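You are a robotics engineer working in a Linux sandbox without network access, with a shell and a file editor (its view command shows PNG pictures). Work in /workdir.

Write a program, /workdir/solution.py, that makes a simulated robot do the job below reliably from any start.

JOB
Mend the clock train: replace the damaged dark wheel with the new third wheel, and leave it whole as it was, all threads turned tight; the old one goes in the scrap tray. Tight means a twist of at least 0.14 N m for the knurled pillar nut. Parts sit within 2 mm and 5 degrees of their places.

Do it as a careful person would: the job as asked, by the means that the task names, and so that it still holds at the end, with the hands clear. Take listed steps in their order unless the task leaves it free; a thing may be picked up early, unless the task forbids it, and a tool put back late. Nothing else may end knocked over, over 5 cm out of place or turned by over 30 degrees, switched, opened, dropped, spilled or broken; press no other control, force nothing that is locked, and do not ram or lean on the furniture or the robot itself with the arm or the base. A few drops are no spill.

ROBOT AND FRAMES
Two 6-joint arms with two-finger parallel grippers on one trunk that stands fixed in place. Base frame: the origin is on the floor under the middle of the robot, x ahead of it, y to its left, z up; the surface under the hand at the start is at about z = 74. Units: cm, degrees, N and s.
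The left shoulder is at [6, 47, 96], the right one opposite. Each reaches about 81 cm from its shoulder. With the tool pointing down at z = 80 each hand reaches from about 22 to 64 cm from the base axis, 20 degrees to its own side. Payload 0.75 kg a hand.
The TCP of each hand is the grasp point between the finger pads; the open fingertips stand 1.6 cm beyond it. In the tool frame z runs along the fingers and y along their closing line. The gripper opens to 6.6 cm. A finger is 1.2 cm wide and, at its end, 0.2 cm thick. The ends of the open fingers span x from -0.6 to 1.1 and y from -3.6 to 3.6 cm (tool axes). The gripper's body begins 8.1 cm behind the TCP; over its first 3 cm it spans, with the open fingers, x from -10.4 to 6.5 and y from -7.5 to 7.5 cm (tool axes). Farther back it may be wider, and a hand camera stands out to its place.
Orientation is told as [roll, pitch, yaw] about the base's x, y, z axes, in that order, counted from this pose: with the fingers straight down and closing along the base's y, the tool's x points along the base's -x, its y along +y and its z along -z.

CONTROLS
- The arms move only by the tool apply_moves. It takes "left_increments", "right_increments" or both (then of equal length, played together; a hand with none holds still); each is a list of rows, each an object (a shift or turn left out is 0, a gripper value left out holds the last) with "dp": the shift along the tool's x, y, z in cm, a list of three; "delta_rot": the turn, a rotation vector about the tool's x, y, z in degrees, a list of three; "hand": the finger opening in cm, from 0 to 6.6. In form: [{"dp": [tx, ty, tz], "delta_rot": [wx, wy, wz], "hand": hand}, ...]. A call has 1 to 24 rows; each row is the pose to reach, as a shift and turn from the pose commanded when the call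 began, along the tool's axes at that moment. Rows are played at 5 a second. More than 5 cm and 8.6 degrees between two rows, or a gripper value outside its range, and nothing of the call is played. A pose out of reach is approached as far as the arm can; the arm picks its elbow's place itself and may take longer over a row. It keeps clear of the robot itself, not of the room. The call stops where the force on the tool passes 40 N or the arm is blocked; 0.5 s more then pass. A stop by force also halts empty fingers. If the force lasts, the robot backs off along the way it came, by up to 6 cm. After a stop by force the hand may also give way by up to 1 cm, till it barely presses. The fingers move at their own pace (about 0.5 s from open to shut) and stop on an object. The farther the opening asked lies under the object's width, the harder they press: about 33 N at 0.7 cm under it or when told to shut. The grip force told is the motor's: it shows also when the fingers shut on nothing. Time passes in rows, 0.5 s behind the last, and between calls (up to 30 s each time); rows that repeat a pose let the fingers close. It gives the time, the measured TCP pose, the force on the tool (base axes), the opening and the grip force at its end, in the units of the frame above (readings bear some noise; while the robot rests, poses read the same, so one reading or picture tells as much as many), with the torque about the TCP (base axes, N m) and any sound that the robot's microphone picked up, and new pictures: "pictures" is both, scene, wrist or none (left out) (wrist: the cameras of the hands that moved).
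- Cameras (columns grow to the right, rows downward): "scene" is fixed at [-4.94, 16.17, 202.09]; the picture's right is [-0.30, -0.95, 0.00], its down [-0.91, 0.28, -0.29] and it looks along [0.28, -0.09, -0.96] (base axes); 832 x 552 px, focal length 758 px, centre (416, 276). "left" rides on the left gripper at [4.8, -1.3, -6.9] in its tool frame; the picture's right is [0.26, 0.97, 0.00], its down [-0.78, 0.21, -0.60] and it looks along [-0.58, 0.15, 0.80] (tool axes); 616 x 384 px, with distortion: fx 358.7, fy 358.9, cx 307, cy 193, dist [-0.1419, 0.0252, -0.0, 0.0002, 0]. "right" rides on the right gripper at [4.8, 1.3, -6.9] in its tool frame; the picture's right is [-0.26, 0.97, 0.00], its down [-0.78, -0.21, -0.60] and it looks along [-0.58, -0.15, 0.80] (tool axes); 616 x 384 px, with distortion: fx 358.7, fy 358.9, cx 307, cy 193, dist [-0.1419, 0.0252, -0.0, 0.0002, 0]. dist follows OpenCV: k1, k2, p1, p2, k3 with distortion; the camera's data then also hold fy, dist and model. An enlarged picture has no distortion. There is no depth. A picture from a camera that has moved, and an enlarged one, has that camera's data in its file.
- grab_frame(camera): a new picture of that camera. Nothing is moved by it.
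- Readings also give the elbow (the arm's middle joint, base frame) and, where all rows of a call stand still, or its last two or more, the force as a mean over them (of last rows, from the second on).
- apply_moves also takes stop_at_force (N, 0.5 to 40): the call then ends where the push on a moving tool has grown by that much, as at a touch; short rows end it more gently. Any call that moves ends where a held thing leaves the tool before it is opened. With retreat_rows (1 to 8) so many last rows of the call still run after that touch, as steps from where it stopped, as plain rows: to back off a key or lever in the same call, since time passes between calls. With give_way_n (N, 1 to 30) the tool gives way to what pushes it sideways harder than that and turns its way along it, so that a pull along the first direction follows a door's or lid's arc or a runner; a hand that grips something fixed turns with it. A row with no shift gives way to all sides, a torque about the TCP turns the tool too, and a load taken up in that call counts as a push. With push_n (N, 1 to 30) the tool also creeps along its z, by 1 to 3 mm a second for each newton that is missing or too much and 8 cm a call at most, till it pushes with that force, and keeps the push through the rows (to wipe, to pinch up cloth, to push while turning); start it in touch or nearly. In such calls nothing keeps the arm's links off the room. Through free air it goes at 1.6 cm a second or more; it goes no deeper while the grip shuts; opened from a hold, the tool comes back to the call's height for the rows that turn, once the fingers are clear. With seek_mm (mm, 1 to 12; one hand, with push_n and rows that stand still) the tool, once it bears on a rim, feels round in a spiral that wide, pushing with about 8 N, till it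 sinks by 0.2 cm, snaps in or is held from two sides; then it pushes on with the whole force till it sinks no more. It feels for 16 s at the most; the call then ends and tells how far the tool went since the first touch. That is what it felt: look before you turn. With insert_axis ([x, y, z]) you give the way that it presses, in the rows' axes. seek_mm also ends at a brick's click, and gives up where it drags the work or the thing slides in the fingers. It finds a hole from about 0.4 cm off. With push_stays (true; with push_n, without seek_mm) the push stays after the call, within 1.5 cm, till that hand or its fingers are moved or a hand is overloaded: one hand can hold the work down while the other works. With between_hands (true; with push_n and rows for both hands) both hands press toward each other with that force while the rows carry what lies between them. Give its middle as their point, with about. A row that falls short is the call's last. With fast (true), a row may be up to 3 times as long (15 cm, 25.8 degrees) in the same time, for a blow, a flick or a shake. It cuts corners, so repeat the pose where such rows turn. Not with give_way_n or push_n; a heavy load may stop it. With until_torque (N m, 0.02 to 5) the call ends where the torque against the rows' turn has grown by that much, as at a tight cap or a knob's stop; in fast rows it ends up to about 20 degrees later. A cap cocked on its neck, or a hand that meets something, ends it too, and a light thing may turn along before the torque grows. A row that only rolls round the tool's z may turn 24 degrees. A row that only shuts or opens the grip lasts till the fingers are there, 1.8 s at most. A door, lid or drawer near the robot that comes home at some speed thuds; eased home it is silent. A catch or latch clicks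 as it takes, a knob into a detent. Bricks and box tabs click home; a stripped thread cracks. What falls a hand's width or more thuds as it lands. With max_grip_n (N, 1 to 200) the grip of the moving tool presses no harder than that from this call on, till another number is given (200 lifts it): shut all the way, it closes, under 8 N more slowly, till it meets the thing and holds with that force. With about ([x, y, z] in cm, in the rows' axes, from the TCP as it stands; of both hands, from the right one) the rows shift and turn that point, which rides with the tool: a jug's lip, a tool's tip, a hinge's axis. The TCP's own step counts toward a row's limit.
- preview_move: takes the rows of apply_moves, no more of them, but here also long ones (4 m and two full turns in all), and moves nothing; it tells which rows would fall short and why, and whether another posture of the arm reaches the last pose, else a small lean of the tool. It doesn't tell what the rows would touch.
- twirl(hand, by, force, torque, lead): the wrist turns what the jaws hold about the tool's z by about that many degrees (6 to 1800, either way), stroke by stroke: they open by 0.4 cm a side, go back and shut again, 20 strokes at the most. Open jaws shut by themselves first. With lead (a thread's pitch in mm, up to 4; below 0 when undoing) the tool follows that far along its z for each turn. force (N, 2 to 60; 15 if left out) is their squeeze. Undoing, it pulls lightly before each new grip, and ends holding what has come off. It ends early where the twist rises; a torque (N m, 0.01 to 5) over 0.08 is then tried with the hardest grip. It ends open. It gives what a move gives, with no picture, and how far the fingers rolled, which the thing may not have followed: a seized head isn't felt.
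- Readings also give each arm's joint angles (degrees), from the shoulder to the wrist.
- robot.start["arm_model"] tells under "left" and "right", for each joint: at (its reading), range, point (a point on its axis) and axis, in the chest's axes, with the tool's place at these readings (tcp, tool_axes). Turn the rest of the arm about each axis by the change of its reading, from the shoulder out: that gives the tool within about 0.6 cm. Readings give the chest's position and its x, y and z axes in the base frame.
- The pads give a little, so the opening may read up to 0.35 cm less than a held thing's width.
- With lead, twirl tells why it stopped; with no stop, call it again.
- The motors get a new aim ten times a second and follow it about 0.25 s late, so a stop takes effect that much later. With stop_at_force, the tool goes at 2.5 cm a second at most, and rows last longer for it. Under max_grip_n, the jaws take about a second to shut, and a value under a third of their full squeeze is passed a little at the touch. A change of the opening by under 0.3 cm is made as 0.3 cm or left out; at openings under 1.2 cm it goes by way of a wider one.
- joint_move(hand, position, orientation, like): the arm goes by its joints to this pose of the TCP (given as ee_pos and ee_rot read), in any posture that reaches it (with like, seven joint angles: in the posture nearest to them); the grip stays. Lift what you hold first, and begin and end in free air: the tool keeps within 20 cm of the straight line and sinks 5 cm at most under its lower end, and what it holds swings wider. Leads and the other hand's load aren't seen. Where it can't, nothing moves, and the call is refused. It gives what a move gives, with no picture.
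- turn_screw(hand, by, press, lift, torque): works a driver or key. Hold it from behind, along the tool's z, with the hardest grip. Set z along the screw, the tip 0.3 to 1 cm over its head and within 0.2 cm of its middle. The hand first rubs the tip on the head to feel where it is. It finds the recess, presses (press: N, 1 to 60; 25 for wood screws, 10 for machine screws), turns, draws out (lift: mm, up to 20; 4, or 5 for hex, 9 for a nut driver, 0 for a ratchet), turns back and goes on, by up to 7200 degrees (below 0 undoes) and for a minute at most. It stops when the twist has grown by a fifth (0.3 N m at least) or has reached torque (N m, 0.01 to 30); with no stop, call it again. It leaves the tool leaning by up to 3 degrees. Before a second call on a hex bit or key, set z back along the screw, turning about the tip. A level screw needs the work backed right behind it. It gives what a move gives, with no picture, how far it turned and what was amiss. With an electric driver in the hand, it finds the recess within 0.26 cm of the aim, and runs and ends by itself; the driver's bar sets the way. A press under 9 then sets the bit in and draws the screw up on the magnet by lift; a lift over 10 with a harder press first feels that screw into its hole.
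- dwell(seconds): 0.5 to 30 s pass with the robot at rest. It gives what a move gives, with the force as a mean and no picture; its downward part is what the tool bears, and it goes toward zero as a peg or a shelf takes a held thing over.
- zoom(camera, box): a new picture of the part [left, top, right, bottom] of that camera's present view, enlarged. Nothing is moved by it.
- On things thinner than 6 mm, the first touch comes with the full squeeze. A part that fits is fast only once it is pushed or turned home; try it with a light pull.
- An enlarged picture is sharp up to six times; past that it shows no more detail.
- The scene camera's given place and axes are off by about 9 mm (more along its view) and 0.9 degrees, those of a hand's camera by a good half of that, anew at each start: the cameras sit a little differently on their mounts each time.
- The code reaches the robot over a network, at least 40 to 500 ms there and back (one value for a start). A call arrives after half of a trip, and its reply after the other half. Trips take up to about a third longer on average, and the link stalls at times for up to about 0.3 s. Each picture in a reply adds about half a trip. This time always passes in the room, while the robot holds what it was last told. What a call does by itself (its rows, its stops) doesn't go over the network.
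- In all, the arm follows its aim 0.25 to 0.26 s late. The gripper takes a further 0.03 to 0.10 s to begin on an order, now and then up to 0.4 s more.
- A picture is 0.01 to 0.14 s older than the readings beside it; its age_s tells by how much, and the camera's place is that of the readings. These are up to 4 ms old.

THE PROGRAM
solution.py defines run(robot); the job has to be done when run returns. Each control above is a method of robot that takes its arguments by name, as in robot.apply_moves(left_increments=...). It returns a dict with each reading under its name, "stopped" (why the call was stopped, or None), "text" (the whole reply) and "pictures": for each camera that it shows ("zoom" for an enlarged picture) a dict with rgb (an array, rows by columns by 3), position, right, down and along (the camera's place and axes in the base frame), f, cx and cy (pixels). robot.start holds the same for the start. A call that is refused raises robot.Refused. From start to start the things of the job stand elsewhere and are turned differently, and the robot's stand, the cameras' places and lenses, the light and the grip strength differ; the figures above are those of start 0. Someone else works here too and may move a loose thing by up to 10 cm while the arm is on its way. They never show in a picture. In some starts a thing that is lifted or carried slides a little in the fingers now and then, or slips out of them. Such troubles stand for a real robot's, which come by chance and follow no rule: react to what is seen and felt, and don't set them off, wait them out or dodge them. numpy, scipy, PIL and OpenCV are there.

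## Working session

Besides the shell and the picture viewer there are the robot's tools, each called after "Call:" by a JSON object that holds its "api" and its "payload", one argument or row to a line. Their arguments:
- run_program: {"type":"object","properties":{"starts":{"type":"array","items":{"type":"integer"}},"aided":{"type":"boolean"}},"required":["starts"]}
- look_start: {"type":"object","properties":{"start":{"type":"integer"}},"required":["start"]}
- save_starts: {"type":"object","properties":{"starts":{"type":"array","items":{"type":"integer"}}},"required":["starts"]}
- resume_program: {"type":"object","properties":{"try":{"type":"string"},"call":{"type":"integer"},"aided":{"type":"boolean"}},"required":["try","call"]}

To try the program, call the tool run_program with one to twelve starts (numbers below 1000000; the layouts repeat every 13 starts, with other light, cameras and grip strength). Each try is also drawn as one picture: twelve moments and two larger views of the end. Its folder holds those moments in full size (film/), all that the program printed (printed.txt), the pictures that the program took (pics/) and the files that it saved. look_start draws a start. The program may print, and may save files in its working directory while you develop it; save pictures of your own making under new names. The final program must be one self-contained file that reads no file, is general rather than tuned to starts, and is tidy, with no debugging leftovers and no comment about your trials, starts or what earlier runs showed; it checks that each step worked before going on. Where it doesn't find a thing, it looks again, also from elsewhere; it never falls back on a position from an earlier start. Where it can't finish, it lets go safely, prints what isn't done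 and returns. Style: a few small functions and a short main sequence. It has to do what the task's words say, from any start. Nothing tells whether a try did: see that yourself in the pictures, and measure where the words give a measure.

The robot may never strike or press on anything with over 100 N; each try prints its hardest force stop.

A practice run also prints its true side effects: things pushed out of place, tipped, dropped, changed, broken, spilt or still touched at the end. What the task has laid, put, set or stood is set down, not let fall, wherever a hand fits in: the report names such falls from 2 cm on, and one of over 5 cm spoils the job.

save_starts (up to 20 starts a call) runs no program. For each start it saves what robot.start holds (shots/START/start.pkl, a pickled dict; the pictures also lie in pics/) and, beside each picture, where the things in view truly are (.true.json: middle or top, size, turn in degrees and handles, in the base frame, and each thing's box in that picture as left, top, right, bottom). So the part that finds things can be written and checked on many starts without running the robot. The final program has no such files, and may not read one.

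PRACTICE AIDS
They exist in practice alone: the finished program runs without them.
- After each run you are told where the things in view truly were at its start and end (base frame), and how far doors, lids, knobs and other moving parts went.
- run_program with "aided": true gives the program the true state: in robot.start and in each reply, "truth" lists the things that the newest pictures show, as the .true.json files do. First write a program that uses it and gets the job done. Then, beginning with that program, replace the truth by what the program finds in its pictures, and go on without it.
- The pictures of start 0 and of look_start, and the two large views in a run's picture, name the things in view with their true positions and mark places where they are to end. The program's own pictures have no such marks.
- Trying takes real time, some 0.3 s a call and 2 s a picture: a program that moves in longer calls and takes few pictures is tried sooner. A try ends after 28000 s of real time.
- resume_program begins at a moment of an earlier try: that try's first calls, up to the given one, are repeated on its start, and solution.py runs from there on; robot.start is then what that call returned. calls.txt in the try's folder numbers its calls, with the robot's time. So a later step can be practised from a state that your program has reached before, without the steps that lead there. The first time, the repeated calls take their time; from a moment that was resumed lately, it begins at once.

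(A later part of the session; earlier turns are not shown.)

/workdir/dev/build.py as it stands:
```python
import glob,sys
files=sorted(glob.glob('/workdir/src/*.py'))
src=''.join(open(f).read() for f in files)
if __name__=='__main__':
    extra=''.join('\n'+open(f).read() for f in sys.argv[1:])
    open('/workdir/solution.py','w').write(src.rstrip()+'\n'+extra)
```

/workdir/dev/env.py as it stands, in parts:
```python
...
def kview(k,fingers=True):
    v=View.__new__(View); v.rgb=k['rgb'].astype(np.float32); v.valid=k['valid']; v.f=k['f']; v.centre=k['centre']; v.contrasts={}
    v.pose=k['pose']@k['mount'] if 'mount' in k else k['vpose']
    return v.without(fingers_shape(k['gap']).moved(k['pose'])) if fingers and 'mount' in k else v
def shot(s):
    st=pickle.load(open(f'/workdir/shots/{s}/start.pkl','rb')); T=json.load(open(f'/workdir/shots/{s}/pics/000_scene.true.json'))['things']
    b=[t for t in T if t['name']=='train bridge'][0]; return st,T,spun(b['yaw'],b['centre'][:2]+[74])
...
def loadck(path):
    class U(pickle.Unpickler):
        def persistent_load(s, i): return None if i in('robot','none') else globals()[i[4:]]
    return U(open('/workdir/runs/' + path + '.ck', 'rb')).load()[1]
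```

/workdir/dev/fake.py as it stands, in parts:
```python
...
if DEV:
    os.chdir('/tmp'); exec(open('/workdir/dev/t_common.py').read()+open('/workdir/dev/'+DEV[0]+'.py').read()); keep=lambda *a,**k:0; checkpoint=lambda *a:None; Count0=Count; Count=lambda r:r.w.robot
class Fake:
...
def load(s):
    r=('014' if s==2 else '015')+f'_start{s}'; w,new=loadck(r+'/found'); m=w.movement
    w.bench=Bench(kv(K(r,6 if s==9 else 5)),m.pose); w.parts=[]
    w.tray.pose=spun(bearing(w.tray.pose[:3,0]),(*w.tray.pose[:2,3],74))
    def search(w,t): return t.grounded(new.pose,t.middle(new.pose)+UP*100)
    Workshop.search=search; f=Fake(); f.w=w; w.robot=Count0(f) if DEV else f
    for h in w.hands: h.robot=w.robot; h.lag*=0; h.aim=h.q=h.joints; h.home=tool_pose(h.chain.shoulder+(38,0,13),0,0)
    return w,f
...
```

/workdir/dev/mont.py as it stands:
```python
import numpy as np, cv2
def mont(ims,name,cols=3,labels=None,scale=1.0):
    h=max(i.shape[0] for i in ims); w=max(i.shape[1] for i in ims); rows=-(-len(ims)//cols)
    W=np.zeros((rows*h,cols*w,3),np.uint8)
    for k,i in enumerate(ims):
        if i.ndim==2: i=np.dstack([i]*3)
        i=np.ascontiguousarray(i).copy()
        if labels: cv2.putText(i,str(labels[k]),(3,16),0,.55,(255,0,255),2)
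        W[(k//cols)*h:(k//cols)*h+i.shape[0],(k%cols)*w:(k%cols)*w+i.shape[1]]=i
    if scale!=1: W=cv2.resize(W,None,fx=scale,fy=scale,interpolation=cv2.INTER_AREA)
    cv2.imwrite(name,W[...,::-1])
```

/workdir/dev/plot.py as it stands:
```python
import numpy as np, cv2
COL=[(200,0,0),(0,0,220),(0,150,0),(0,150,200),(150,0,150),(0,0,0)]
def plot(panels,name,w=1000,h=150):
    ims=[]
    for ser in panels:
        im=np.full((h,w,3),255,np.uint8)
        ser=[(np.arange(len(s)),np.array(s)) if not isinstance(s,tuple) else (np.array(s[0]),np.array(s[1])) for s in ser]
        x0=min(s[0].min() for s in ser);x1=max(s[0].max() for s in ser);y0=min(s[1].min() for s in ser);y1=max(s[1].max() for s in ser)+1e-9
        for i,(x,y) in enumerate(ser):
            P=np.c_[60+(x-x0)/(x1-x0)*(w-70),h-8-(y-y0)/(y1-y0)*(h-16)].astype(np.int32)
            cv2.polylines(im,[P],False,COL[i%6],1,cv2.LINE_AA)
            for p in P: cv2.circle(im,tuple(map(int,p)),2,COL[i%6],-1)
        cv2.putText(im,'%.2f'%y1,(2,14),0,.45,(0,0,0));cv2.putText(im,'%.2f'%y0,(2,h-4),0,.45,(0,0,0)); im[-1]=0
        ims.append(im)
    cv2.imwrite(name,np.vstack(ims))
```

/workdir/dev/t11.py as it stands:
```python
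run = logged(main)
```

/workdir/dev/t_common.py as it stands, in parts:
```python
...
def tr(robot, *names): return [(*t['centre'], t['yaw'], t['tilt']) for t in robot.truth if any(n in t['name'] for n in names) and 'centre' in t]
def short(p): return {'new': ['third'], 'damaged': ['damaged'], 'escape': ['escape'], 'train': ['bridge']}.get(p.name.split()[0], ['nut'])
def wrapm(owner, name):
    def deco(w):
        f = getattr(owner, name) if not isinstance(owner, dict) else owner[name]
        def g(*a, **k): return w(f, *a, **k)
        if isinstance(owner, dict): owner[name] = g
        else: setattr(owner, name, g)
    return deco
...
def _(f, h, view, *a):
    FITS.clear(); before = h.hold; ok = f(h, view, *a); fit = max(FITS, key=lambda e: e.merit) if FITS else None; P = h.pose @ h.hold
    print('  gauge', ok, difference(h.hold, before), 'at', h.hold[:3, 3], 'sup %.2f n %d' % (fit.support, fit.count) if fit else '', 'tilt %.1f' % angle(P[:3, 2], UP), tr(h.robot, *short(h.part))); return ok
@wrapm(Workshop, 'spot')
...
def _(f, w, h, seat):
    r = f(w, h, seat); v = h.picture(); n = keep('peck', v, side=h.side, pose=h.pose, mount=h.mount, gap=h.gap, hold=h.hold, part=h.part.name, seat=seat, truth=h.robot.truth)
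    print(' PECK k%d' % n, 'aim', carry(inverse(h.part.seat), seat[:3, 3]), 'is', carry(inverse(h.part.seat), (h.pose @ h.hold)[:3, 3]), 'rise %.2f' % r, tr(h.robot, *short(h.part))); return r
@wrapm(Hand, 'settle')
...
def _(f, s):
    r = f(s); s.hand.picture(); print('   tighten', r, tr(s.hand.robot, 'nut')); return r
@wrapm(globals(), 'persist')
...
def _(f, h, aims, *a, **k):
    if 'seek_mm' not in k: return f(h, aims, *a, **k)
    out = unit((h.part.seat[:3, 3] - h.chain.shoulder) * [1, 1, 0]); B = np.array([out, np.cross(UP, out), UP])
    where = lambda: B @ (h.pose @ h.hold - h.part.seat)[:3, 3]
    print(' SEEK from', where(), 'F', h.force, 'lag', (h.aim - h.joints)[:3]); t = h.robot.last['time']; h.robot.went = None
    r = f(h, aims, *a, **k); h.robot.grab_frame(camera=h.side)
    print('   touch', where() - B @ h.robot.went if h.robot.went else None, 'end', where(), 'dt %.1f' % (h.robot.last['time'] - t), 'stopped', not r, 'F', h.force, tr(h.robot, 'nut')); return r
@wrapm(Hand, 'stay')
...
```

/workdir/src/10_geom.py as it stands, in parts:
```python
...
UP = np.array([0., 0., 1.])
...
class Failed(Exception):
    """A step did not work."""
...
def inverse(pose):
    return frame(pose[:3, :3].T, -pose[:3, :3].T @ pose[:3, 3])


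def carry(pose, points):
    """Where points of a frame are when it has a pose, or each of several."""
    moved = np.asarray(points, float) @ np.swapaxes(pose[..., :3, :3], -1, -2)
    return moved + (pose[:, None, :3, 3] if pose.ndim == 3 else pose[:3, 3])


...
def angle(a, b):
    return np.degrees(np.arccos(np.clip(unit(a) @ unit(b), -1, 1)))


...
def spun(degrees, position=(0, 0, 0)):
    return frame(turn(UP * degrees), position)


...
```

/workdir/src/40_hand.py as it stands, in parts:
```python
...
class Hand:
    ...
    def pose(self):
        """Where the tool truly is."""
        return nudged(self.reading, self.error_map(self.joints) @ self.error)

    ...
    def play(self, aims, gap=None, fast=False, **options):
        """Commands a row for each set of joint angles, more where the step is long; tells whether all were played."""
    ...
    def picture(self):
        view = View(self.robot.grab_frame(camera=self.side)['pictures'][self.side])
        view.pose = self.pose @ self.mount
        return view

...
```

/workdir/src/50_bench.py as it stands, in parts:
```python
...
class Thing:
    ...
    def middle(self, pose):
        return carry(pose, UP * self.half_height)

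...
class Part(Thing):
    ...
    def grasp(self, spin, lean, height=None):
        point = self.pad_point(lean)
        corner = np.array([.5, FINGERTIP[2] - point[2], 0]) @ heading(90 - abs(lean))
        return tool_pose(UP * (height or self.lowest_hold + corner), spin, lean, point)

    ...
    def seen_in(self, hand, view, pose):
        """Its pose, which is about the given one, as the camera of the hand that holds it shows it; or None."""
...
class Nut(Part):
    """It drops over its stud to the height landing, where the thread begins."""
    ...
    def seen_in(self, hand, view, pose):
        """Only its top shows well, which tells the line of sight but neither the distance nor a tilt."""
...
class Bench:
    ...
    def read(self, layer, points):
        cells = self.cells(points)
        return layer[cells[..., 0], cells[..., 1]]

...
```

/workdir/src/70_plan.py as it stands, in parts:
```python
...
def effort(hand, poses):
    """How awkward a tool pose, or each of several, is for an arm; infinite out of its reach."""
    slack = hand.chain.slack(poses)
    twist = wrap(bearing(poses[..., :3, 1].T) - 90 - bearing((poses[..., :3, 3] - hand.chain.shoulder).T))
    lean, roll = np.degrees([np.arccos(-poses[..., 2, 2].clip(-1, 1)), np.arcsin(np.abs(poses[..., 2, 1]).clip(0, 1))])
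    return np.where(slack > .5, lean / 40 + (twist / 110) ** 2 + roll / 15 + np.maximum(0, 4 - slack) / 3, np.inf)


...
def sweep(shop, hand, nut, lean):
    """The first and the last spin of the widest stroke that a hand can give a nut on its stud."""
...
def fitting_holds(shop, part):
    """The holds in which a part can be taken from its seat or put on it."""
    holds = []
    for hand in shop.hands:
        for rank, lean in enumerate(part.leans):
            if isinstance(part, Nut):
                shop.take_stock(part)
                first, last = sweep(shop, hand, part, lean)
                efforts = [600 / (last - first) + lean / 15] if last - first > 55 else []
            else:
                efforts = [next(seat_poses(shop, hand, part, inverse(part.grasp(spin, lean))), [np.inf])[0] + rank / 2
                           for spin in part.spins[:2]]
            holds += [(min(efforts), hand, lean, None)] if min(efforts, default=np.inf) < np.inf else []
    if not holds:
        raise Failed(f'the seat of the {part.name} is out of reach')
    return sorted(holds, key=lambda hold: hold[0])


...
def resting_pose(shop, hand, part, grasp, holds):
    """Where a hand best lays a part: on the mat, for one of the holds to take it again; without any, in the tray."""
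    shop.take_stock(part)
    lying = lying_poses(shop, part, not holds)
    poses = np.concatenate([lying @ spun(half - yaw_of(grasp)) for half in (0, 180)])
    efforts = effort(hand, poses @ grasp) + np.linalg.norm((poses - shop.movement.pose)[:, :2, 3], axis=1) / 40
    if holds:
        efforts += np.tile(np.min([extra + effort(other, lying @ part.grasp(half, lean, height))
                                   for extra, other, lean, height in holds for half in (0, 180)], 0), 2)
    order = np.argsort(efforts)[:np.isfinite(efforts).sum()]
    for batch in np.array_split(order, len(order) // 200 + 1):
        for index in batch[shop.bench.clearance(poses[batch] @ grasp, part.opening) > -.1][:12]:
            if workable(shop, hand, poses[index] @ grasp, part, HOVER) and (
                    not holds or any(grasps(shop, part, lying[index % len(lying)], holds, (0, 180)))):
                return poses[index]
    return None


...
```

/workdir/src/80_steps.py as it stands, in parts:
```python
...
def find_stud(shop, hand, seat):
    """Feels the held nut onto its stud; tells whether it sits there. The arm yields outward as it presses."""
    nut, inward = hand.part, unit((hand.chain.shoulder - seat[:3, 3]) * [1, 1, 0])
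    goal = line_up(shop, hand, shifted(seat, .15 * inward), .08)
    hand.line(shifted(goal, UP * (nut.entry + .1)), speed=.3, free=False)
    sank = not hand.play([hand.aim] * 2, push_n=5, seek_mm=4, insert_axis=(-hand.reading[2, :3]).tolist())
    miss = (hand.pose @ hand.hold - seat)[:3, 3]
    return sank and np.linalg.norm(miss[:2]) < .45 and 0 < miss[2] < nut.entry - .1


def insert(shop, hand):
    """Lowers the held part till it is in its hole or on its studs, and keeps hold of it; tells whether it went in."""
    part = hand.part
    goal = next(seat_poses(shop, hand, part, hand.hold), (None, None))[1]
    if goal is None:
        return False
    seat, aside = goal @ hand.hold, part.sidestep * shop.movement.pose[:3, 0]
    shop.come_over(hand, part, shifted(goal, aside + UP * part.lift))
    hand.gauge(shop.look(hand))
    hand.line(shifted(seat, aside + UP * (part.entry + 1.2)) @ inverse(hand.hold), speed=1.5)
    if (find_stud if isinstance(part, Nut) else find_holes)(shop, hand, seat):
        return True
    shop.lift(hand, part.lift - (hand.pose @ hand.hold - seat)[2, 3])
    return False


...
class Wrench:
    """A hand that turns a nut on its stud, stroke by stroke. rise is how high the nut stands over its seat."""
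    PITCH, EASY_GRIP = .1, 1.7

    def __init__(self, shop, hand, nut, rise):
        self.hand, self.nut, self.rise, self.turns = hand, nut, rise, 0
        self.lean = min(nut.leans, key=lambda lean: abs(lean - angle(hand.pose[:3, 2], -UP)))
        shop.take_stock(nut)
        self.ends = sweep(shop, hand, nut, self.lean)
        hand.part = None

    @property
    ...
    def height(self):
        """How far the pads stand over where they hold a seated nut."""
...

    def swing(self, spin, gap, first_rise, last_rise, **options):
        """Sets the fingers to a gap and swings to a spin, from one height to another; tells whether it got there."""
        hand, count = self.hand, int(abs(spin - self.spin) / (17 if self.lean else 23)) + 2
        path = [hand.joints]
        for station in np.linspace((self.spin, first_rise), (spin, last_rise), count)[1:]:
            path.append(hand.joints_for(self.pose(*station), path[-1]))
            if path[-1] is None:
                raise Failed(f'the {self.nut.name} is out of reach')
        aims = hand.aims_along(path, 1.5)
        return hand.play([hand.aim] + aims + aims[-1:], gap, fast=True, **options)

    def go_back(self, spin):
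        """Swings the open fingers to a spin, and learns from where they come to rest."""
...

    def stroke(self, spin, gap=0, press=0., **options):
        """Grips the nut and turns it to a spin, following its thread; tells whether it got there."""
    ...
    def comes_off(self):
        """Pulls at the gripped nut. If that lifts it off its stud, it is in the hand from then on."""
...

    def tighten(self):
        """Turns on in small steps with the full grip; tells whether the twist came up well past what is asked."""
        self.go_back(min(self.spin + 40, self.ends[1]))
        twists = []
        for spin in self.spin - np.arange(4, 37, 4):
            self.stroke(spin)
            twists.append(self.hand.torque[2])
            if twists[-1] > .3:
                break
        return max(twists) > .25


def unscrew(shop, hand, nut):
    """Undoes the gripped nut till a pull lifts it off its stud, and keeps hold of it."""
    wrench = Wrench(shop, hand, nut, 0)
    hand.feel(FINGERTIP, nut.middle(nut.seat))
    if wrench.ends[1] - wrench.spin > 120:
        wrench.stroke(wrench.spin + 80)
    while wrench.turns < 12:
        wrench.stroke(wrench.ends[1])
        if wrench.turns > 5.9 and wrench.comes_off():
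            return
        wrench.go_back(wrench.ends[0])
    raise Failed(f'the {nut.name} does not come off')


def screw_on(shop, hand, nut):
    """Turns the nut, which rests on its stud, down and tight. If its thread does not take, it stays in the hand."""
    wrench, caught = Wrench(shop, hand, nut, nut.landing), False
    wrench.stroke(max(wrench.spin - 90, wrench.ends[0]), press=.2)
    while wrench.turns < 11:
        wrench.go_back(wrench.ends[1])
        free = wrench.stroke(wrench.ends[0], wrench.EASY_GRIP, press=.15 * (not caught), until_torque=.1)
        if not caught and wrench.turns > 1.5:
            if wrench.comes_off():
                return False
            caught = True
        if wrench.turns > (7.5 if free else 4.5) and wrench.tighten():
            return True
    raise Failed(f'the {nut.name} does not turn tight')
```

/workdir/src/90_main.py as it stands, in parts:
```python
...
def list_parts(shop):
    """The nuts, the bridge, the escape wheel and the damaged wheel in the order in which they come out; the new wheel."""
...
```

```bash
cd /workdir; f() { cut -c1-180 | sed 's/, (38.5, -14.7, 82.7, -90.0, 0)//; s/, (38.5, -4.7, 82.7, -90.0, 0)//; s/, (41.6, -19.9, 82.7, -135.0, 0)//; s/, (45.1, -16.*//'; }; sed -n '/== offset (0, 0)/,$p' runs/022_start5/log.txt | grep -v "sight\|File\|\^" | f | head -48; echo; sed -n '/== offset (0, 0)/,/== offset (0.15/p' runs/022_start11/log.txt | grep -v sight | f
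```

```text
== offset (0, 0)
  gauge True [-0.01  0.02  0.   -0.    0.    0.  ] at [0.24 0.01 1.92]  tilt 0.4 [(38.3, 2.1, 86.4, -40.0, 0)]
  gauge True [-0.02 -0.01 -0.01 -0.   -0.   -0.  ] at [0.23 0.01 1.91]  tilt 0.8 [(38.3, 2.2, 84.0, -40.0, 1)]
  settle False [-0.03 -0.03 -0.07] [ 0.04  0.14 -0.05] dt 5.4
 SEEK from [-0.12 -0.06  1.09] F [-0.3 -0.1  0.4] lag [ 0.32 -1.22  1.  ]
   >> the right tool went since the first touch: [-0.64, -0.73, -0.81] | stopped in row 2 (right hand): it sank and bears again, or is held from two sides
   stay [ 0.06  0.01 -0.19] dt 1.0 F [5.4 8.3 1.4]
   touch [-0.14 -0.07  0.41] end [-1.11  0.05 -0.4 ] dt 10.8 stopped True F [5.4 8.3 1.4] [(38.0, 1.7, 83.0, -30.0, 45)]
  gauge True [ 0.36 -0.03  0.22  0.   -0.    0.  ] at [ 0.59 -0.02  2.12]  tilt 0.7 [(30.5, -2.1, 79.6, 0.0, 45)]
== offset (0.15, 0)
  spot k16 first pillar nut True [29.9  -2.86 75.27] az 2 tilt 0 sup 0.97 n 63 cpu 0.1
  settle True [0.06 0.05 0.07] [ 0.05 -0.23  0.09] dt 0.0
  gauge True [ 0.02  0.01  0.01 -0.   -0.   -0.  ] at [0.42 0.01 1.97]  tilt 0.2 [(30.4, -0.4, 78.7, 0.0, 0)]
CHECKPOINT held0 call 99 t 209.6
  gauge True [-0.03  0.02 -0.01  0.    0.   -0.  ] at [0.39 0.02 1.95]  tilt 0.2 [(38.6, 2.4, 85.5, -3.0, 0)]
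  gauge True [ 0.  0.  0.  0. -0. -0.] at [0.39 0.02 1.95]  tilt 0.3 [(38.5, 2.6, 83.9, -3.0, 0)]
  settle False [0.06 0.11 0.01] [ 0.25  0.16 -0.01] dt 5.4
 SEEK from [-0.13 -0.02  0.81] F [ 4.5  6.5 -0.4] lag [ 0.34 -2.45 -0.21]
   >> the right tool went since the first touch: [0.24, 0.39, -0.64] | stopped in row 2 (right hand): it sank and bears again, or is held from two sides
   stay [ 0.02  0.03 -0.01] dt 1.0 F [1.3 2.7 3.2]
   touch [ 0.05 -0.01  0.39] end [ 0.51  0.01 -0.25] dt 19.0 stopped True F [1.3 2.7 3.2] [(38.5, 2.7, 83.3, -2.0, 0)]
  gauge True [ 0.01 -0.05 -0.    0.    0.    0.  ] at [ 0.41 -0.02  1.95]  tilt 0.2 [(30.5, -6.8, 79.3, -1.0, 2)]
== offset (-0.2, 0)
  spot k22 first pillar nut True [29.74 -8.79 75.33] az 0 tilt 0 sup 0.93 n 65 cpu 0.1
  settle True [-0.02  0.03 -0.01] [-0.2   0.16  0.08] dt 0.0
  gauge True [ 0.  0.  0. -0. -0. -0.] at [0.26 0.   1.86]  tilt 0.8 [(30.8, -6.0, 79.2, -1.0, 1)]
CHECKPOINT held0 call 130 t 267.9
  gauge True [-0.  0.  0.  0.  0. -0.] at [0.26 0.   1.86]  tilt 0.9 [(38.4, 2.8, 85.9, -2.0, 1)]
  gauge True [-0. -0.  0.  0.  0.  0.] at [0.26 0.   1.86]  tilt 0.7 [(38.1, 2.2, 84.0, -2.0, 1)]
  settle False [0.2  0.25 0.67] [ 0.59 -0.75  0.08] dt 5.4
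 SEEK from [-0.55  0.04  0.79] F [-2.9 -4.5 -1.8] lag [-0.32 -1.3  -0.87]
   >> the right tool went since the first touch: [0.13, 0.28, -0.48] | stopped in row 2 (right hand): it sank and bears again, or is held from two sides
   stay [0.08 0.06 0.48] dt 1.1 F [-2.8 -3.7  0.3]
   touch [-0.13  0.02  1.03] end [0.17 0.07 0.55] dt 10.5 stopped True F [-2.8 -3.7  0.3] [(38.6, 2.8, 83.8, -2.0, 0)]
Traceback (most recent call last):
<run_path>.Failed: a place is out of the right arm's reach
CRASH

== offset (0, 0)
  gauge True [ 0.  0.  0. -0.  0.  0.] at [0.14 0.01 1.9 ]  tilt 0.4 [(38.3, 13.2, 85.5, -15.0, 0)]
  gauge True [-0.  0.  0. -0. -0.  0.] at [0.14 0.01 1.9 ]  tilt 0.3 [(38.1, 13.1, 84.2, -15.0, 1)]
  settle False [ 0.07 -0.07 -0.06] [-0.32 -0.29 -0.29] dt 6.2
 SEEK from [-0.14  0.07  0.96] F [0.3 0.9 0. ] lag [ 0.15 -0.3  -0.94]
   >> the left tool went since the first touch: [0.07, -0.06, -0.15]
   stay [-0.02  0.    0.01] dt 1.0 F [-1.2  1.7  1.9]
   touch [ 0.05 -0.02  0.51] end [ 0.14 -0.02  0.36] dt 18.9 stopped False F [-1.2  1.7  1.9] [(38.5, 12.7, 83.3, -16.0, 0)]
   >> stopped in row 9 (left hand): the held thing left the tool
   stay [0.03 0.02 0.  ] dt 1.1 F [-0.2  1.1  0.1]
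LOST the first pillar nut slipped out of the fingers
  spot k14 first pillar nut True [31.17  4.93 74.86] az 0 tilt 0 sup 0.79 n 38 cpu 0.1
== offset (0.15, 0)
== offset (0, 0)
  gauge True [ 0.04 -0.01  0.02  0.   -0.    0.  ] at [ 0.05 -0.02  1.8 ]  tilt 0.2 [(38.4, 12.7, 85.9, -15.0, 1)]
  gauge True [-0.  0.  0. -0.  0. -0.] at [ 0.05 -0.02  1.8 ]  tilt 0.7 [(38.2, 12.9, 84.4, -15.0, 1)]
  settle True [-0.02  0.06 -0.12] [ 0.31  0.18 -0.1 ] dt 1.7
 SEEK from [-0.11 -0.09  0.96] F [ 0.5 -1.   1. ] lag [ 0.01 -0.47  0.06]
   >> the left tool went since the first touch: [0.17, -0.07, -0.38] | stopped in row 2 (left hand): it sank and bears again, or is held from two sides
   stay [-0.01  0.   -0.  ] dt 1.0 F [-0.7  0.8 -0.2]
   touch [-0.07 -0.1   0.52] end [ 0.1  -0.04  0.14] dt 11.0 stopped True F [-0.7  0.8 -0.2] [(38.5, 12.7, 83.3, -14.0, 0)]
   stroke t 351.6 turns 0.25 rise 0.58 before -0.56 after -0.47 [ 0.11 -0.01] F [ 1.8 -1.2  0.5] Tz 0.04 2.06 21.8 0.07>-0.00
  settle True [-0.11  0.15  0.13] [-0.11 -0.01 -0.04] dt 1.1
   stroke t 362.9 turns 1.14 rise 0.49 before 0.13 after 0.15 [-0.18  0.04] F [ 0.4 -0.2  5.3] Tz 0.05 2.07 16.5 -0.01>-0.00
  settle True [-0.06  0.08  0.06] [0.03 0.16 0.16] dt 0.0
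   stroke t 374.5 turns 2.03 rise 0.40 before 0.06 after 0.08 [-0.1   0.02] F [ 0.5 -0.3  0.9] Tz 0.06 2.08 16.7 -0.04>-0.02
   pull False ['0.06/-14N', '0.06/-2N']
  settle True [-0.11  0.04  0.05] [-0.11 -0.01 -0.04] dt 0.0
   stroke t 389.6 turns 2.92 rise 0.31 before 0.05 after 0.06 [-0.09  0.08] F [ 0.3 -1.2  5.7] Tz 0.03 2.1 19.3 -0.01>-0.01
  settle True [ 0.04 -0.18 -0.15] [-0.02  0.03 -0.04] dt 0.0
   stroke t 401.3 turns 3.80 rise 0.22 before -0.15 after -0.06 [0.18 0.04] F [ 2.6 -3.3  0. ] Tz 0.07 2.07 16.8 0.00>-0.00
  settle True [-0.07  0.07  0.14] [ 0.15 -0.12  0.16] dt 1.1
   stroke t 411.6 turns 4.69 rise 0.13 before 0.14 after 0.18 [-0.1   0.03] F [ 0.3 -1.1  3.9] Tz 0.06 2.08 17.3 0.01>0.00
  settle True [-0.03  0.14 -0.08] [ 0.12  0.21 -0.15] dt 0.0
   stroke t 422.5 turns 5.58 rise 0.04 before -0.08 after 0.05 [-0.14 -0.03] F [ 1.6 -1.4  2.2] Tz 0.04 2.08 16.9 -0.00>-0.00
  settle True [-0.01  0.03  0.03] [ 0.01 -0.06  0.05] dt 0.0
   >> stopped in row 10 (left hand): the torque grew by the amount asked
   stay [ 0.    0.01 -0.  ] dt 1.1 F [ 0.6 -1.8 -0.6]
   stroke t 432.5 turns 6.06 rise 0.00 before 0.03 after 0.05 [-0.04 -0.  ] F [ 0.6 -1.8 -0.6] Tz 0.15 2.07 17.4 0.02>0.01
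  settle True [ 0.01 -0.02  0.08] [ 0.16 -0.21 -0.09] dt 1.0
   stroke t 437.1 turns 6.07 rise 0.00 before 0.08 after 0.08 [-0.01 -0.02] F [ 1.6 -0.3 -0.2] Tz 0.11 2.07 21.6 0.01>0.01
   stroke t 438.6 turns 6.08 rise 0.00 before 0.08 after 0.08 [-0.   -0.01] F [ 1.3 -2.9  0.3] Tz 0.13 2.06 21.9 0.00>0.00
   stroke t 440.1 turns 6.09 rise 0.00 before 0.08 after 0.08 [-0.06 -0.  ] F [ 1.2 -3.1  1.8] Tz 0.18 2.06 21.6 0.01>0.01
   stroke t 441.5 turns 6.10 rise 0.00 before 0.08 after 0.08 [-0.07 -0.01] F [ 2.2 -3.  -0.6] Tz 0.32 2.07 21.8 0.02>0.01
   tighten True [(38.5, 12.7, 82.7, -25.0, 0)]
== screw True
```

```bash
cd /workdir; f() { cut -c1-180 | sed 's/, (41.6, -19.9, 82.7, -135.0, 0)//; s/, (45.1, -16.*//'; }; sed -n '/pull True/,$p' runs/022_start7/log.txt | grep -v "File\|\^" | f | head -30; grep -B4 "pull True" runs/022_start7/log.txt | f
```

```text
   pull True ['0.42/-2N', '0.89/-2N']
  sight k8 r t 159.9 True [-0.01 -0.11 -0.   -0.02 -0.02  0.05] sup 0.89 n 73 sd [0.03 0.04 0.04]
  gauge True [ 0.09 -0.03  0.07 -0.   -0.    0.  ] at [ 0.37 -0.03  2.16]  tilt 0.3 [(53.8, -7.8, 84.2, -82.0, 1)]
   >> heard: thud, thud | stopped in row 5 (right hand): the held thing left the tool
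   stay [-0.09 -0.07 -0.02] dt 1.0 F [-2.5 -2.  -0.6]
Trying again: the first pillar nut slipped out of the fingers.
  spot k9 first pillar nut False [52.67 -2.1  74.69] az -0 tilt 0 sup 0.17 n 8 cpu 0.1
  spot k10 first pillar nut False [27.98  8.58 74.67] az 0 tilt 0 sup 0.17 n 8 cpu 0.1
  spot k11 first pillar nut False [ 20.97 -27.28  74.69] az 0 tilt 0 sup 0.17 n 8 cpu 0.1
  spot k12 first pillar nut False [ 57.77 -30.39  74.66] az 0 tilt 0 sup 0.20 n 9 cpu 0.1
  spot k13 first pillar nut False [42.71 12.9  74.68] az -0 tilt 0 sup 0.11 n 5 cpu 0.1
  spot k14 first pillar nut False [71.33 13.16 74.69] az 0 tilt 0 sup 0.08 n 4 cpu 0.1
  spot k15 first pillar nut False [ 29.77 -36.64  74.7 ] az -0 tilt 0 sup 0.13 n 5 cpu 0.1
  spot k16 first pillar nut False [23.96 -5.88 74.72] az -0 tilt 0 sup 0.18 n 7 cpu 0.0
  spot k17 first pillar nut False [23.36 23.79 74.68] az -0 tilt 0 sup 0.20 n 8 cpu 0.1
  spot k18 first pillar nut False [ 55.19 -32.47  74.71] az 0 tilt 0 sup 0.17 n 6 cpu 0.1
  spot k19 first pillar nut False [53.63 -1.46 74.61] az 0 tilt 0 sup 0.24 n 7 cpu 0.1
  spot k20 first pillar nut False [59.98 23.7  74.74] az -0 tilt 0 sup 0.21 n 7 cpu 0.1
  sight k21 r t 215.4 True [ 0.03  0.04 -0.01  0.19 -0.01  0.01] sup 0.78 n 219 sd [0.04 0.03 0.04]
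  sight k22 r t 217.6 True [-0.03  0.03 -0.02  0.03  0.08  0.01] sup 0.93 n 25 sd [0.09 0.09 0.12]
  settle True [-0.1   0.03  0.04] [-0.01  0.02  0.14] dt 0.0
  sight k23 r t 228.0 True [ 0.04 -0.01  0.02  0.05 -0.06  0.  ] sup 0.78 n 242 sd [0.03 0.03 0.04]
  sight k24 r t 230.2 True [-0.02  0.01 -0.01 -0.04  0.02 -0.  ] sup 0.88 n 23 sd [0.09 0.09 0.12]
  settle True [0.03 0.03 0.02] [-0.1  -0.29  0.13] dt 0.0
  sight k25 r t 240.0 True [ 0.01 -0.02 -0.    0.    0.03 -0.03] sup 0.77 n 238 sd [0.03 0.03 0.04]
  sight k26 r t 242.3 True [ 0.01  0.    0.   -0.01 -0.03  0.03] sup 0.96 n 26 sd [0.09 0.08 0.12]
  settle True [ 0.04  0.04 -0.02] [ 0.48 -0.08 -0.15] dt 1.0
  sight k27 r t 253.3 True [-0.01 -0.02 -0.   -0.01 -0.02 -0.05] sup 0.78 n 242 sd [0.03 0.03 0.04]
  sight k28 r t 255.6 True [ 0.    0.03 -0.    0.04  0.01  0.04] sup 0.88 n 23 sd [0.09 0.09 0.12]
  settle True [0.04 0.02 0.04] [-0.04  0.05 -0.16] dt 0.0
  settle True [-0.01 -0.14 -0.09] [-0.26  0.06 -0.  ] dt 0.0
   stroke t 151.2 turns 5.81 rise 0.58 before -0.09 after -0.12 [-0.   -0.13] F [-6.1 -2.5  0.2] Tz -0.1 2.05 30.3 0.04>0.02
  settle True [0.01 0.   0.01] [-0.09 -0.   -0.13] dt 0.0
   stroke t 157.1 turns 6.15 rise 0.60 before 0.01 after -0.02 [-0.01  0.  ] F [-6.4 -3.5  0.2] Tz -0.02 2.05 30.2 -0.01>-0.01
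   pull True ['0.42/-2N', '0.89/-2N']
```

```bash
cd /workdir
cat > /tmp/e.py <<'EOF'
exec(open('/workdir/dev/env.py').read())
for r in ['022_start11','022_start2','022_start5','021_start5','021_start11','021_start7','020_start7']:
  out=[]
  for f in sorted(glob.glob(f'/workdir/runs/{r}/k*_look.pkl')):
    k=pickle.load(open(f,'rb'))
    if not k['part'] or 'nut' not in k['part']: continue
    v=kview(k,False); P=k['pose']@k['hold']; Q=Nut.seen_in(None,None,v,P)
    if Q is None: continue
    c=carry(Q,UP*.7); T=[np.array(t['centre']) for t in k['truth'] if 'nut' in t['name']]
    if not T: continue
    t=min(T,key=lambda t:np.linalg.norm(t-c)); e=k['pose'][:3,:3].T@(t-c)
    out.append('%s%s(%.2f %.2f %.2f)'%(f.split('/')[-1][1:4].lstrip('0'),'M' if c[2]<82 else '',*e))
  print(r,*out[:14])
EOF
python3 /tmp/e.py
```

```text
022_start11 7(-0.71 2.26 0.06) 8M(0.48 -2.14 0.20) 11M(0.52 -2.13 0.16) 12(1.30 -2.00 -0.07) 13(1.33 -1.98 -0.04) 17M(0.41 -2.13 0.05) 18(1.27 -1.90 -0.05) 19(1.24 -1.96 -0.12) 20(1.32 -1.93 -0.32) 21(1.31 -1.92 -0.39) 22(1.40 -1.93 -0.34) 23(1.33 -1.91 -0.36) 24(1.35 -1.96 -0.33) 25(1.42 -1.93 -0.35)
022_start2 8(-1.29 1.24 0.74) 9M(0.11 1.85 -0.11) 14M(0.36 1.72 -0.31) 15(-0.51 1.76 0.22) 16(-0.42 1.87 0.23) 17(-0.43 1.91 0.21) 18M(0.08 1.81 -0.13) 21M(-0.14 1.77 0.09) 22(-0.53 1.73 0.34) 23(-0.55 1.88 0.34) 24(-0.48 1.82 0.40) 25(-0.39 1.76 0.26) 26(-0.45 1.90 0.26) 27(-0.42 1.88 0.32)
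022_start5 7(-1.90 -0.82 0.06) 8M(1.36 1.31 0.22) 11M(-2.02 0.68 0.03) 12(-1.83 0.83 -0.25) 13(-1.83 0.61 -0.41) 14M(-2.44 -0.39 -0.72) 17M(-2.07 0.62 0.09) 18(-1.82 0.77 -0.21) 19(-1.87 0.76 -0.17) 20M(-1.60 0.69 -0.60) 23M(-2.13 0.68 0.08) 24(-1.84 0.82 -0.24) 25(-1.87 0.75 -0.37)
021_start5 7(-1.98 -0.81 0.21) 8M(1.33 1.34 0.35) 11M(1.51 1.28 0.12) 12(1.52 1.33 -0.08) 13(1.51 1.24 -0.02)
021_start11 7(-0.70 2.26 0.10) 8M(0.52 -2.14 0.30) 11M(0.53 -2.16 0.18) 12(1.26 -1.96 -0.07) 13(1.23 -1.88 -0.06)
021_start7 8(-0.05 2.84 -0.06) 9M(2.41 1.01 -0.86) 12M(2.45 0.87 -0.94) 13(2.12 1.73 -1.17) 14(2.24 1.74 -1.20) 15(2.20 1.71 -1.19)
020_start7 8(0.05 2.87 -0.23) 9M(2.27 1.55 -0.87) 12M(2.37 0.96 -0.80) 13(2.11 1.79 -1.11) 14(2.15 1.80 -0.99) 15(2.14 1.75 -1.07) 16(2.04 1.73 -1.15) 17(2.09 1.75 -1.21) 18(2.05 1.77 -1.16) 23M(1.41 -2.25 -0.55) 24M(-0.47 -2.75 0.28) 27M(2.30 1.06 -1.17) 28(2.10 1.72 -1.25) 29(2.07 1.68 -1.25)
```

```bash
cd /workdir; cat > /tmp/e.py <<'EOF'
exec(open('/workdir/dev/env.py').read())
for r in ['022_start11','022_start2','022_start5','021_start5','021_start11','021_start7']:
  out=[]; w=loadck(r+'/held0'); M=shot(int(r.split('start')[1]))[2]; C=w.movement.pose@inverse(M)
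  for f in sorted(glob.glob(f'/workdir/runs/{r}/k*_look.pkl')):
    k=pickle.load(open(f,'rb'))
    if not k['part'] or 'nut' not in k['part']: continue
    v=kview(k,False); P=k['pose']@k['hold']; Q=Nut.seen_in(None,None,v,P)
    if Q is None: continue
    c=carry(Q,UP*.7); T=[carry(C,t['centre']) for t in k['truth'] if 'nut' in t['name']]
    if not T: continue
    t=min(T,key=lambda t:np.linalg.norm(t-c)); e=k['pose'][:3,:3].T@(t-c)
    out.append('%s%s(%.2f %.2f %.2f)'%(f.split('/')[-1][1:4].lstrip('0'),'M' if c[2]<82 else '',*e))
  print(r,*out[:11])
EOF
python3 /tmp/e.py
```

```text
022_start11 7(-0.19 0.02 0.05) 8M(-0.08 0.05 0.18) 11M(-0.05 0.06 0.15) 12(0.10 -0.03 -0.07) 13(0.12 -0.02 -0.06) 17M(-0.12 0.06 0.06) 18(0.07 0.07 -0.06) 19(0.04 0.01 -0.13) 20(0.12 0.03 -0.34) 21(0.12 0.05 -0.39) 22(0.19 0.02 -0.34)
022_start2 8(-0.20 0.00 -0.05) 9M(0.00 0.11 -0.03) 14M(-0.07 0.05 0.00) 15(-0.19 0.07 -0.02) 16(-0.09 0.09 -0.02) 17(-0.11 0.13 -0.03) 18M(-0.03 0.07 -0.05) 21M(-0.22 0.03 0.14) 22(-0.22 0.03 0.10) 23(-0.22 0.11 0.08) 24(-0.16 0.03 0.16)
022_start5 7(0.01 -0.04 0.08) 8M(-0.19 0.05 0.22) 11M(-0.15 -0.03 0.03) 12(0.08 0.02 -0.26) 13(0.08 -0.19 -0.39) 14M(-0.46 -0.08 -0.70) 17M(-0.18 -0.02 0.09) 18(0.09 -0.03 -0.23) 19(0.03 -0.04 -0.18) 20M(0.28 -0.01 -0.60) 23M(-0.23 0.02 0.06)
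021_start5 7(-0.06 -0.03 0.23) 8M(-0.23 0.09 0.34) 11M(-0.06 0.04 0.11) 12(-0.13 0.07 -0.08) 13(-0.14 0.00 -0.02)
021_start11 7(-0.20 0.01 0.09) 8M(-0.05 0.05 0.28) 11M(0.03 0.04 0.18) 12(0.07 0.01 -0.04) 13(0.03 0.08 -0.05)
021_start7 8(-0.10 -0.07 -0.03) 9M(-0.08 -0.10 0.17) 12M(-0.08 -0.11 0.11) 13(-0.03 -0.02 -0.23) 14(0.06 0.01 -0.35) 15(0.03 -0.01 -0.28)
```

```bash
cd /workdir; python3 - <<'EOF'
p='/workdir/src/80_steps.py'; s=open(p).read()
a=s.index("    sank = not hand.play("); b=s.index("def insert(")
s=s[:a]+'''    hand.play([hand.aim] * 2, push_n=5, seek_mm=4, insert_axis=(-hand.reading[2, :3]).tolist())
    miss = (hand.pose @ hand.hold - seat)[:3, 3]
    return np.linalg.norm(miss[:2]) < .55 and -.35 < miss[2] < nut.entry


'''+s[b:]
s=s.replace("tells whether it sits there. The arm yields","tells whether it seems to sit there. The arm yields")
a=s.index("    wrench, caught = Wrench(")
s=s[:a]+'''    wrench = Wrench(shop, hand, nut, nut.landing)
    press = nut.landing - wrench.height() + .2
    wrench.stroke(min(wrench.spin + 30, wrench.ends[1]), press=press)
    wrench.stroke(wrench.ends[0], press=press)
    if wrench.comes_off():
        return False
    for _ in range(int(9 * 360 / np.ptp(wrench.ends))):
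        wrench.go_back(wrench.ends[1])
        free = wrench.stroke(wrench.ends[0], wrench.EASY_GRIP, until_torque=.1)
        if wrench.turns > (7.5 if free else 4.5) and wrench.tighten():
            return True
    raise Failed(f'the {nut.name} does not turn tight')
'''
open(p,'w').write(s)
p='/workdir/src/70_plan.py'; s=open(p).read()
s=s.replace("""                efforts = [600 / (last - first) + lean / 15] if last - first > 55 else []
""","""                midway = effort(hand, part.seat @ part.grasp((first + last) / 2, lean))
                efforts = [600 / (last - first) + lean / 25 + midway] if last - first > 55 else []
""")
s=s.replace("np.linalg.norm((poses - shop.movement.pose)[:, :2, 3], axis=1) / 40","np.linalg.norm((poses - part.seat)[:, :2, 3], axis=1) / 20")
open(p,'w').write(s)
EOF
grep -h "stroke" runs/022_start2/log.txt | tail -6 | cut -c1-150; cat > /tmp/h.py <<'EOF'
import sys; sys.argv=['x','0']
src=open('/workdir/dev/fake.py').read().split("W=Workshop;")[0]; exec(src)
for s in (0,5,2,7):
    w,f=load(s); P=list_parts(w)
    for p in P[:4]: print(s,p.name,[(round(float(h[0]),1),h[1].side[0],h[2]) for h in fitting_holds(w,p)[:4]])
EOF
python3 /tmp/h.py; python3 dev/fake.py 2>&1 | tail -14
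```

```text
   stroke t 555.1 turns 6.77 rise 0.00 before 0.02 after -0.00 [-0.1 -0. ] F [5.4 3.6 1.1] Tz 0.25 2.06 32.6 0.02>0.01
   stroke t 556.3 turns 6.78 rise 0.00 before -0.00 after -0.02 [-0.07 -0.01] F [3.2 1.4 0.5] Tz 0.17 2.08 32.7 0.02>0.01
   stroke t 557.5 turns 6.80 rise 0.00 before -0.02 after 0.00 [-0.06 -0.01] F [3.5 3.2 0.7] Tz 0.23 2.08 33.4 0.00>0.00
   stroke t 558.7 turns 6.81 rise 0.00 before 0.00 after -0.00 [-0.14 -0.  ] F [4.6 4.  1. ] Tz 0.18 2.08 33.0 -0.00>0.00
   stroke t 559.9 turns 6.82 rise 0.00 before -0.00 after -0.00 [-0.16 -0.  ] F [ 4.7  3.1 -0.6] Tz 0.06 2.08 33.1 0.03>0.02
   stroke t 561.1 turns 6.83 rise 0.00 before -0.00 after 0.01 [-0.14 -0.02] F [ 6.4  5.1 -7.9] Tz -0.07 2.06 32.6 0.03>0.02
0 first pillar nut [(1.9, 'l', 0), (2.9, 'l', 15), (3.4, 'l', 23), (3.8, 'l', 30)]
0 second pillar nut [(1.9, 'r', 0), (2.9, 'r', 15), (3.6, 'r', 23), (4.5, 'r', 30)]
0 train bridge [(0.1, 'l', 0), (0.9, 'r', 12), (0.9, 'l', 12), (1.7, 'r', 24)]
0 sim 588 calls 247 cpu 14 l81 r86 l25 l24 -36 r55 l37 l29 r104 l104
1 sim 554 calls 232 cpu 12 l81 r86 l25 l21 -34 r29 l33 l29 r104 l104
2 sim 686 calls 327 cpu 11 r146 r80 r19 r21 -30 r68 r29 r29 r98 r161
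3 sim 618 calls 289 cpu 11 r131 r80 r19 r21 -30 r29 r29 r29 r98 r149
4 sim 555 calls 235 cpu 12 l81 r85 l25 l24 -37 l27 l33 l29 r104 l104
5 sim 544 calls 232 cpu 13 l82 r86 r19 r24 -31 l27 r37 r29 r98 l104
6 sim 566 calls 236 cpu 13 l81 r86 l25 r30 -32 r29 r32 l34 r105 l104
7 sim 607 calls 271 cpu 12 r120 r80 r19 r21 -28 r35 r28 r30 r98 r145
8 sim 629 calls 283 cpu 11 r121 r80 r18 r23 -29 r57 r29 r29 r98 r140
9 sim 605 calls 266 cpu 12 r122 r80 r19 r21 -30 r37 r28 r30 r98 r135
10 sim 648 calls 303 cpu 11 r130 r80 r19 r21 -30 r60 r29 r28 r98 r149
11 sim 566 calls 237 cpu 14 l81 r85 l25 l24 -36 l32 r33 l34 r104 l104
12 sim 566 calls 243 cpu 14 l81 r86 l25 l21 -34 l47 l29 l29 r104 l104Traceback (most recent call last):
  File "/tmp/h.py", line 5, in <module>
    for p in P[:4]: print(s,p.name,[(round(float(h[0]),1),h[1].side[0],h[2]) for h in fitting_holds(w,p)[:4]])
                                                                                      ~~~~~~~~~~~~~^^^^^
  File "sol", line 1272, in fitting_holds
Failed: the seat of the escape wheel is out of reach
```

```bash
cd /workdir; grep -h "stroke\|>>" runs/022_start2/log.txt | tail -17 | cut -c1-150
```

```text
   stroke t 519.2 turns 5.48 rise 0.05 before 0.10 after 0.10 [-0.01 -0.03] F [-3.6 -5.9  0.6] Tz 0.1 2.1 19.2 0.00>0.01
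   stroke t 524.1 turns 5.70 rise 0.03 before -0.05 after -0.07 [0.09 0.1 ] F [-3.1 -5.6  0.8] Tz 0.05 2.1 19.3 -0.00>0.00
   stroke t 528.7 turns 5.92 rise 0.01 before -0.15 after -0.14 [0.12 0.08] F [-3.9 -7.4  0.2] Tz 0.07 2.06 18.3 0.01>0.01
   stroke t 533.5 turns 6.14 rise 0.00 before 0.02 after 0.03 [-0.02 -0.12] F [-1.8 -5.5  0. ] Tz 0.08 2.1 19.5 0.01>0.01
   stroke t 538.5 turns 6.37 rise 0.00 before -0.10 after -0.11 [ 0.   -0.08] F [-3.  -6.  -0.5] Tz 0.1 2.08 19.0 -0.00>0.00
   stroke t 543.1 turns 6.59 rise 0.00 before 0.02 after 0.04 [-0.01  0.11] F [-3.3 -6.1  0.1] Tz 0.12 2.1 19.4 0.01>0.01
   >> stopped in row 6 (right hand): the torque grew by the amount asked
   stroke t 548.5 turns 6.73 rise 0.00 before -0.02 after -0.04 [ 0.04 -0.02] F [ 2.5  0.4 -2.3] Tz 0.1 2.08 19.0 0.04>0.03
   stroke t 551.5 turns 6.74 rise 0.00 before 0.05 after 0.02 [-0.07  0.06] F [5.2 3.8 1.1] Tz 0.17 2.06 32.8 -0.02>0.00
   stroke t 552.7 turns 6.75 rise 0.00 before 0.02 after 0.02 [-0.06 -0.  ] F [5.5 1.  1.9] Tz 0.25 2.04 33.6 -0.02>-0.01
   stroke t 553.9 turns 6.76 rise 0.00 before 0.02 after 0.02 [-0.09  0.01] F [3.7 2.6 2.9] Tz 0.27 2.06 33.6 0.00>0.00
   stroke t 555.1 turns 6.77 rise 0.00 before 0.02 after -0.00 [-0.1 -0. ] F [5.4 3.6 1.1] Tz 0.25 2.06 32.6 0.02>0.01
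   stroke t 556.3 turns 6.78 rise 0.00 before -0.00 after -0.02 [-0.07 -0.01] F [3.2 1.4 0.5] Tz 0.17 2.08 32.7 0.02>0.01
   stroke t 557.5 turns 6.80 rise 0.00 before -0.02 after 0.00 [-0.06 -0.01] F [3.5 3.2 0.7] Tz 0.23 2.08 33.4 0.00>0.00
   stroke t 558.7 turns 6.81 rise 0.00 before 0.00 after -0.00 [-0.14 -0.  ] F [4.6 4.  1. ] Tz 0.18 2.08 33.0 -0.00>0.00
   stroke t 559.9 turns 6.82 rise 0.00 before -0.00 after -0.00 [-0.16 -0.  ] F [ 4.7  3.1 -0.6] Tz 0.06 2.08 33.1 0.03>0.02
   stroke t 561.1 turns 6.83 rise 0.00 before -0.00 after 0.01 [-0.14 -0.02] F [ 6.4  5.1 -7.9] Tz -0.07 2.06 32.6 0.03>0.02
```

```bash
cd /workdir; python3 - <<'EOF'
p='/workdir/src/80_steps.py'; s=open(p).read()
a=s.index("    def tighten(self):"); b=s.index("def unscrew(")
s=s[:a]+'''    def tighten(self):
        """Turns on slowly with the full grip; tells whether the twist came up well past what is asked."""
        self.go_back(min(self.spin + 45, self.ends[1]))
        return not self.stroke(self.spin - 45, pace=2.5, until_torque=self.full_twist)


'''+s[b:]
s=s.replace("""    def swing(self, spin, gap, first_rise, last_rise, **options):""","""    def swing(self, spin, gap, first_rise, last_rise, pace=None, **options):""")
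s=s.replace("int(abs(spin - self.spin) / (17 if self.lean else 23)) + 2","int(abs(spin - self.spin) / (pace or (17 if self.lean else 23))) + 2")
s=s.replace("""        self.ends = sweep(shop, hand, nut, self.lean)
""","""        self.ends = sweep(shop, hand, nut, self.lean)
        self.full_twist = np.clip(self.TWIST_PER_NEWTON * hand.squeeze, .16, .24)
""")
s=s.replace("PITCH, EASY_GRIP = .1, 1.7","PITCH, EASY_GRIP, TWIST_PER_NEWTON = .1, 1.7, .0095")
open(p,'w').write(s)
p='/workdir/dev/t_common.py'; s=open(p).read()
s=s.replace("""    r = f(s); s.hand.picture(); print('   tighten', r, tr(s.hand.robot, 'nut')); return r""","""    near = lambda: (s.hand.picture(), min(tr(s.hand.robot, 'nut') or [(0, 0)], key=lambda t: np.linalg.norm(t[:2] - s.nut.seat[:2, 3])))[1]
    b = near(); r = f(s); print('   tighten', r, s.full_twist, 'T', s.hand.torque, 'axial %.2f' % (s.hand.torque @ -s.hand.pose[:3, 2]), b, near()); return r""")
# truth in the movement's frame
s=s.replace("""def short(p):""","""def trp(h, part):
    T = tr(h.robot, *short(part)); c = part.middle(h.pose @ h.hold); W = h.robot.W if 'W' in h.robot.__dict__ else None
    if not T or W is None: return ''
    t = min(T, key=lambda t: np.linalg.norm(carry(W, t[:3]) - c)); return 'err(tool) %s tilt %s' % (h.pose[:3, :3].T @ (carry(W, t[:3]) - c), t[4])
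@wrapm(globals(), 'list_parts')
def _(f, w):
    b = [t for t in w.robot.start.get('truth', []) if t['name'] == 'train bridge']
    if b: w.robot.W = w.movement.pose @ inverse(spun(b[0]['yaw'], (*b[0]['centre'][:2], 74)))
    return f(w)
def short(p):""")
s=s.replace("'tilt %.1f' % angle(P[:3, 2], UP), tr(h.robot, *short(h.part)))","'tilt %.1f' % angle(P[:3, 2], UP), trp(h, h.part))")
s=s.replace("'rise %.2f' % r, tr(h.robot, *short(h.part)))","'rise %.2f' % r, trp(h, h.part))").replace("'F', h.force, tr(h.robot, 'nut')); return r","'F', h.force, trp(h, h.part)); return r")
open(p,'w').write(s)
EOF
python3 dev/fake.py t11 2 5; grep -c . /tmp/log.txt; tail -2 /tmp/log.txt | cut -c1-200; python3 - <<'EOF'
import pickle
st=pickle.load(open('/workdir/shots/0/start.pkl','rb')); print([k for k in st if 'tru' in k])
EOF
python3 dev/build.py dev/t_common.py dev/t11.py
```

```text
108
   stroke t 517.3 turns 6.48 rise 0.00 before -0.00 after -0.00 [-0. -0.] F [0 0 0] Tz 0.31 2.0900000000000003 0 0.00>0.00
   tighten True []
[]
Traceback (most recent call last):
  File "/workdir/dev/fake.py", line 6, in <module>
    os.chdir('/tmp'); exec(open('/workdir/dev/t_common.py').read()+open('/workdir/dev/'+DEV[0]+'.py').read()); keep=lambda *a,**k:0; checkpoint=lambda *a:None; Count0=Count; Count=lambda r:r.w.robot
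                      ~~~~^^^^^^^^^^^^^^^^^^^^^^^^^^^^^^^^^^^^^^^^^^^^^^^^^^^^^^^^^^^^^^^^^^^^^^^^^^^^^^^^^^^
  File "<string>", line 38, in <module>
NameError: name 'wrapm' is not defined. Did you mean: 'wrap'?
```

```bash
cd /workdir; python3 - <<'EOF'
p='/workdir/dev/t_common.py'; s=open(p).read()
a=s.index("@wrapm(globals(), 'list_parts')"); b=s.index("def short(p):")
blk=s[a:b]; s=s[:a]+s[b:]+blk
open(p,'w').write(s)
EOF
python3 dev/fake.py t11 2 5; tail -2 /tmp/log.txt | cut -c1-200; python3 dev/build.py dev/t_common.py dev/t11.py
```

```text
2 sim 697 calls 330 cpu 11 r146 r80 r19 r21 -30 r68 r29 r29 r102 r168

5 sim 555 calls 234 cpu 13 l82 r86 r19 r24 -31 l27 r37 r29 r103 l110
   stroke t 543.8 turns 6.94 rise 0.00 before -0.00 after -0.01 [-0.  0.] F [0 0 0] Tz 0 2.0900000000000003 0 0.00>0.00
   tighten True 0.16 T [0 0 0] axial 0.00 (0, 0) (0, 0)
```

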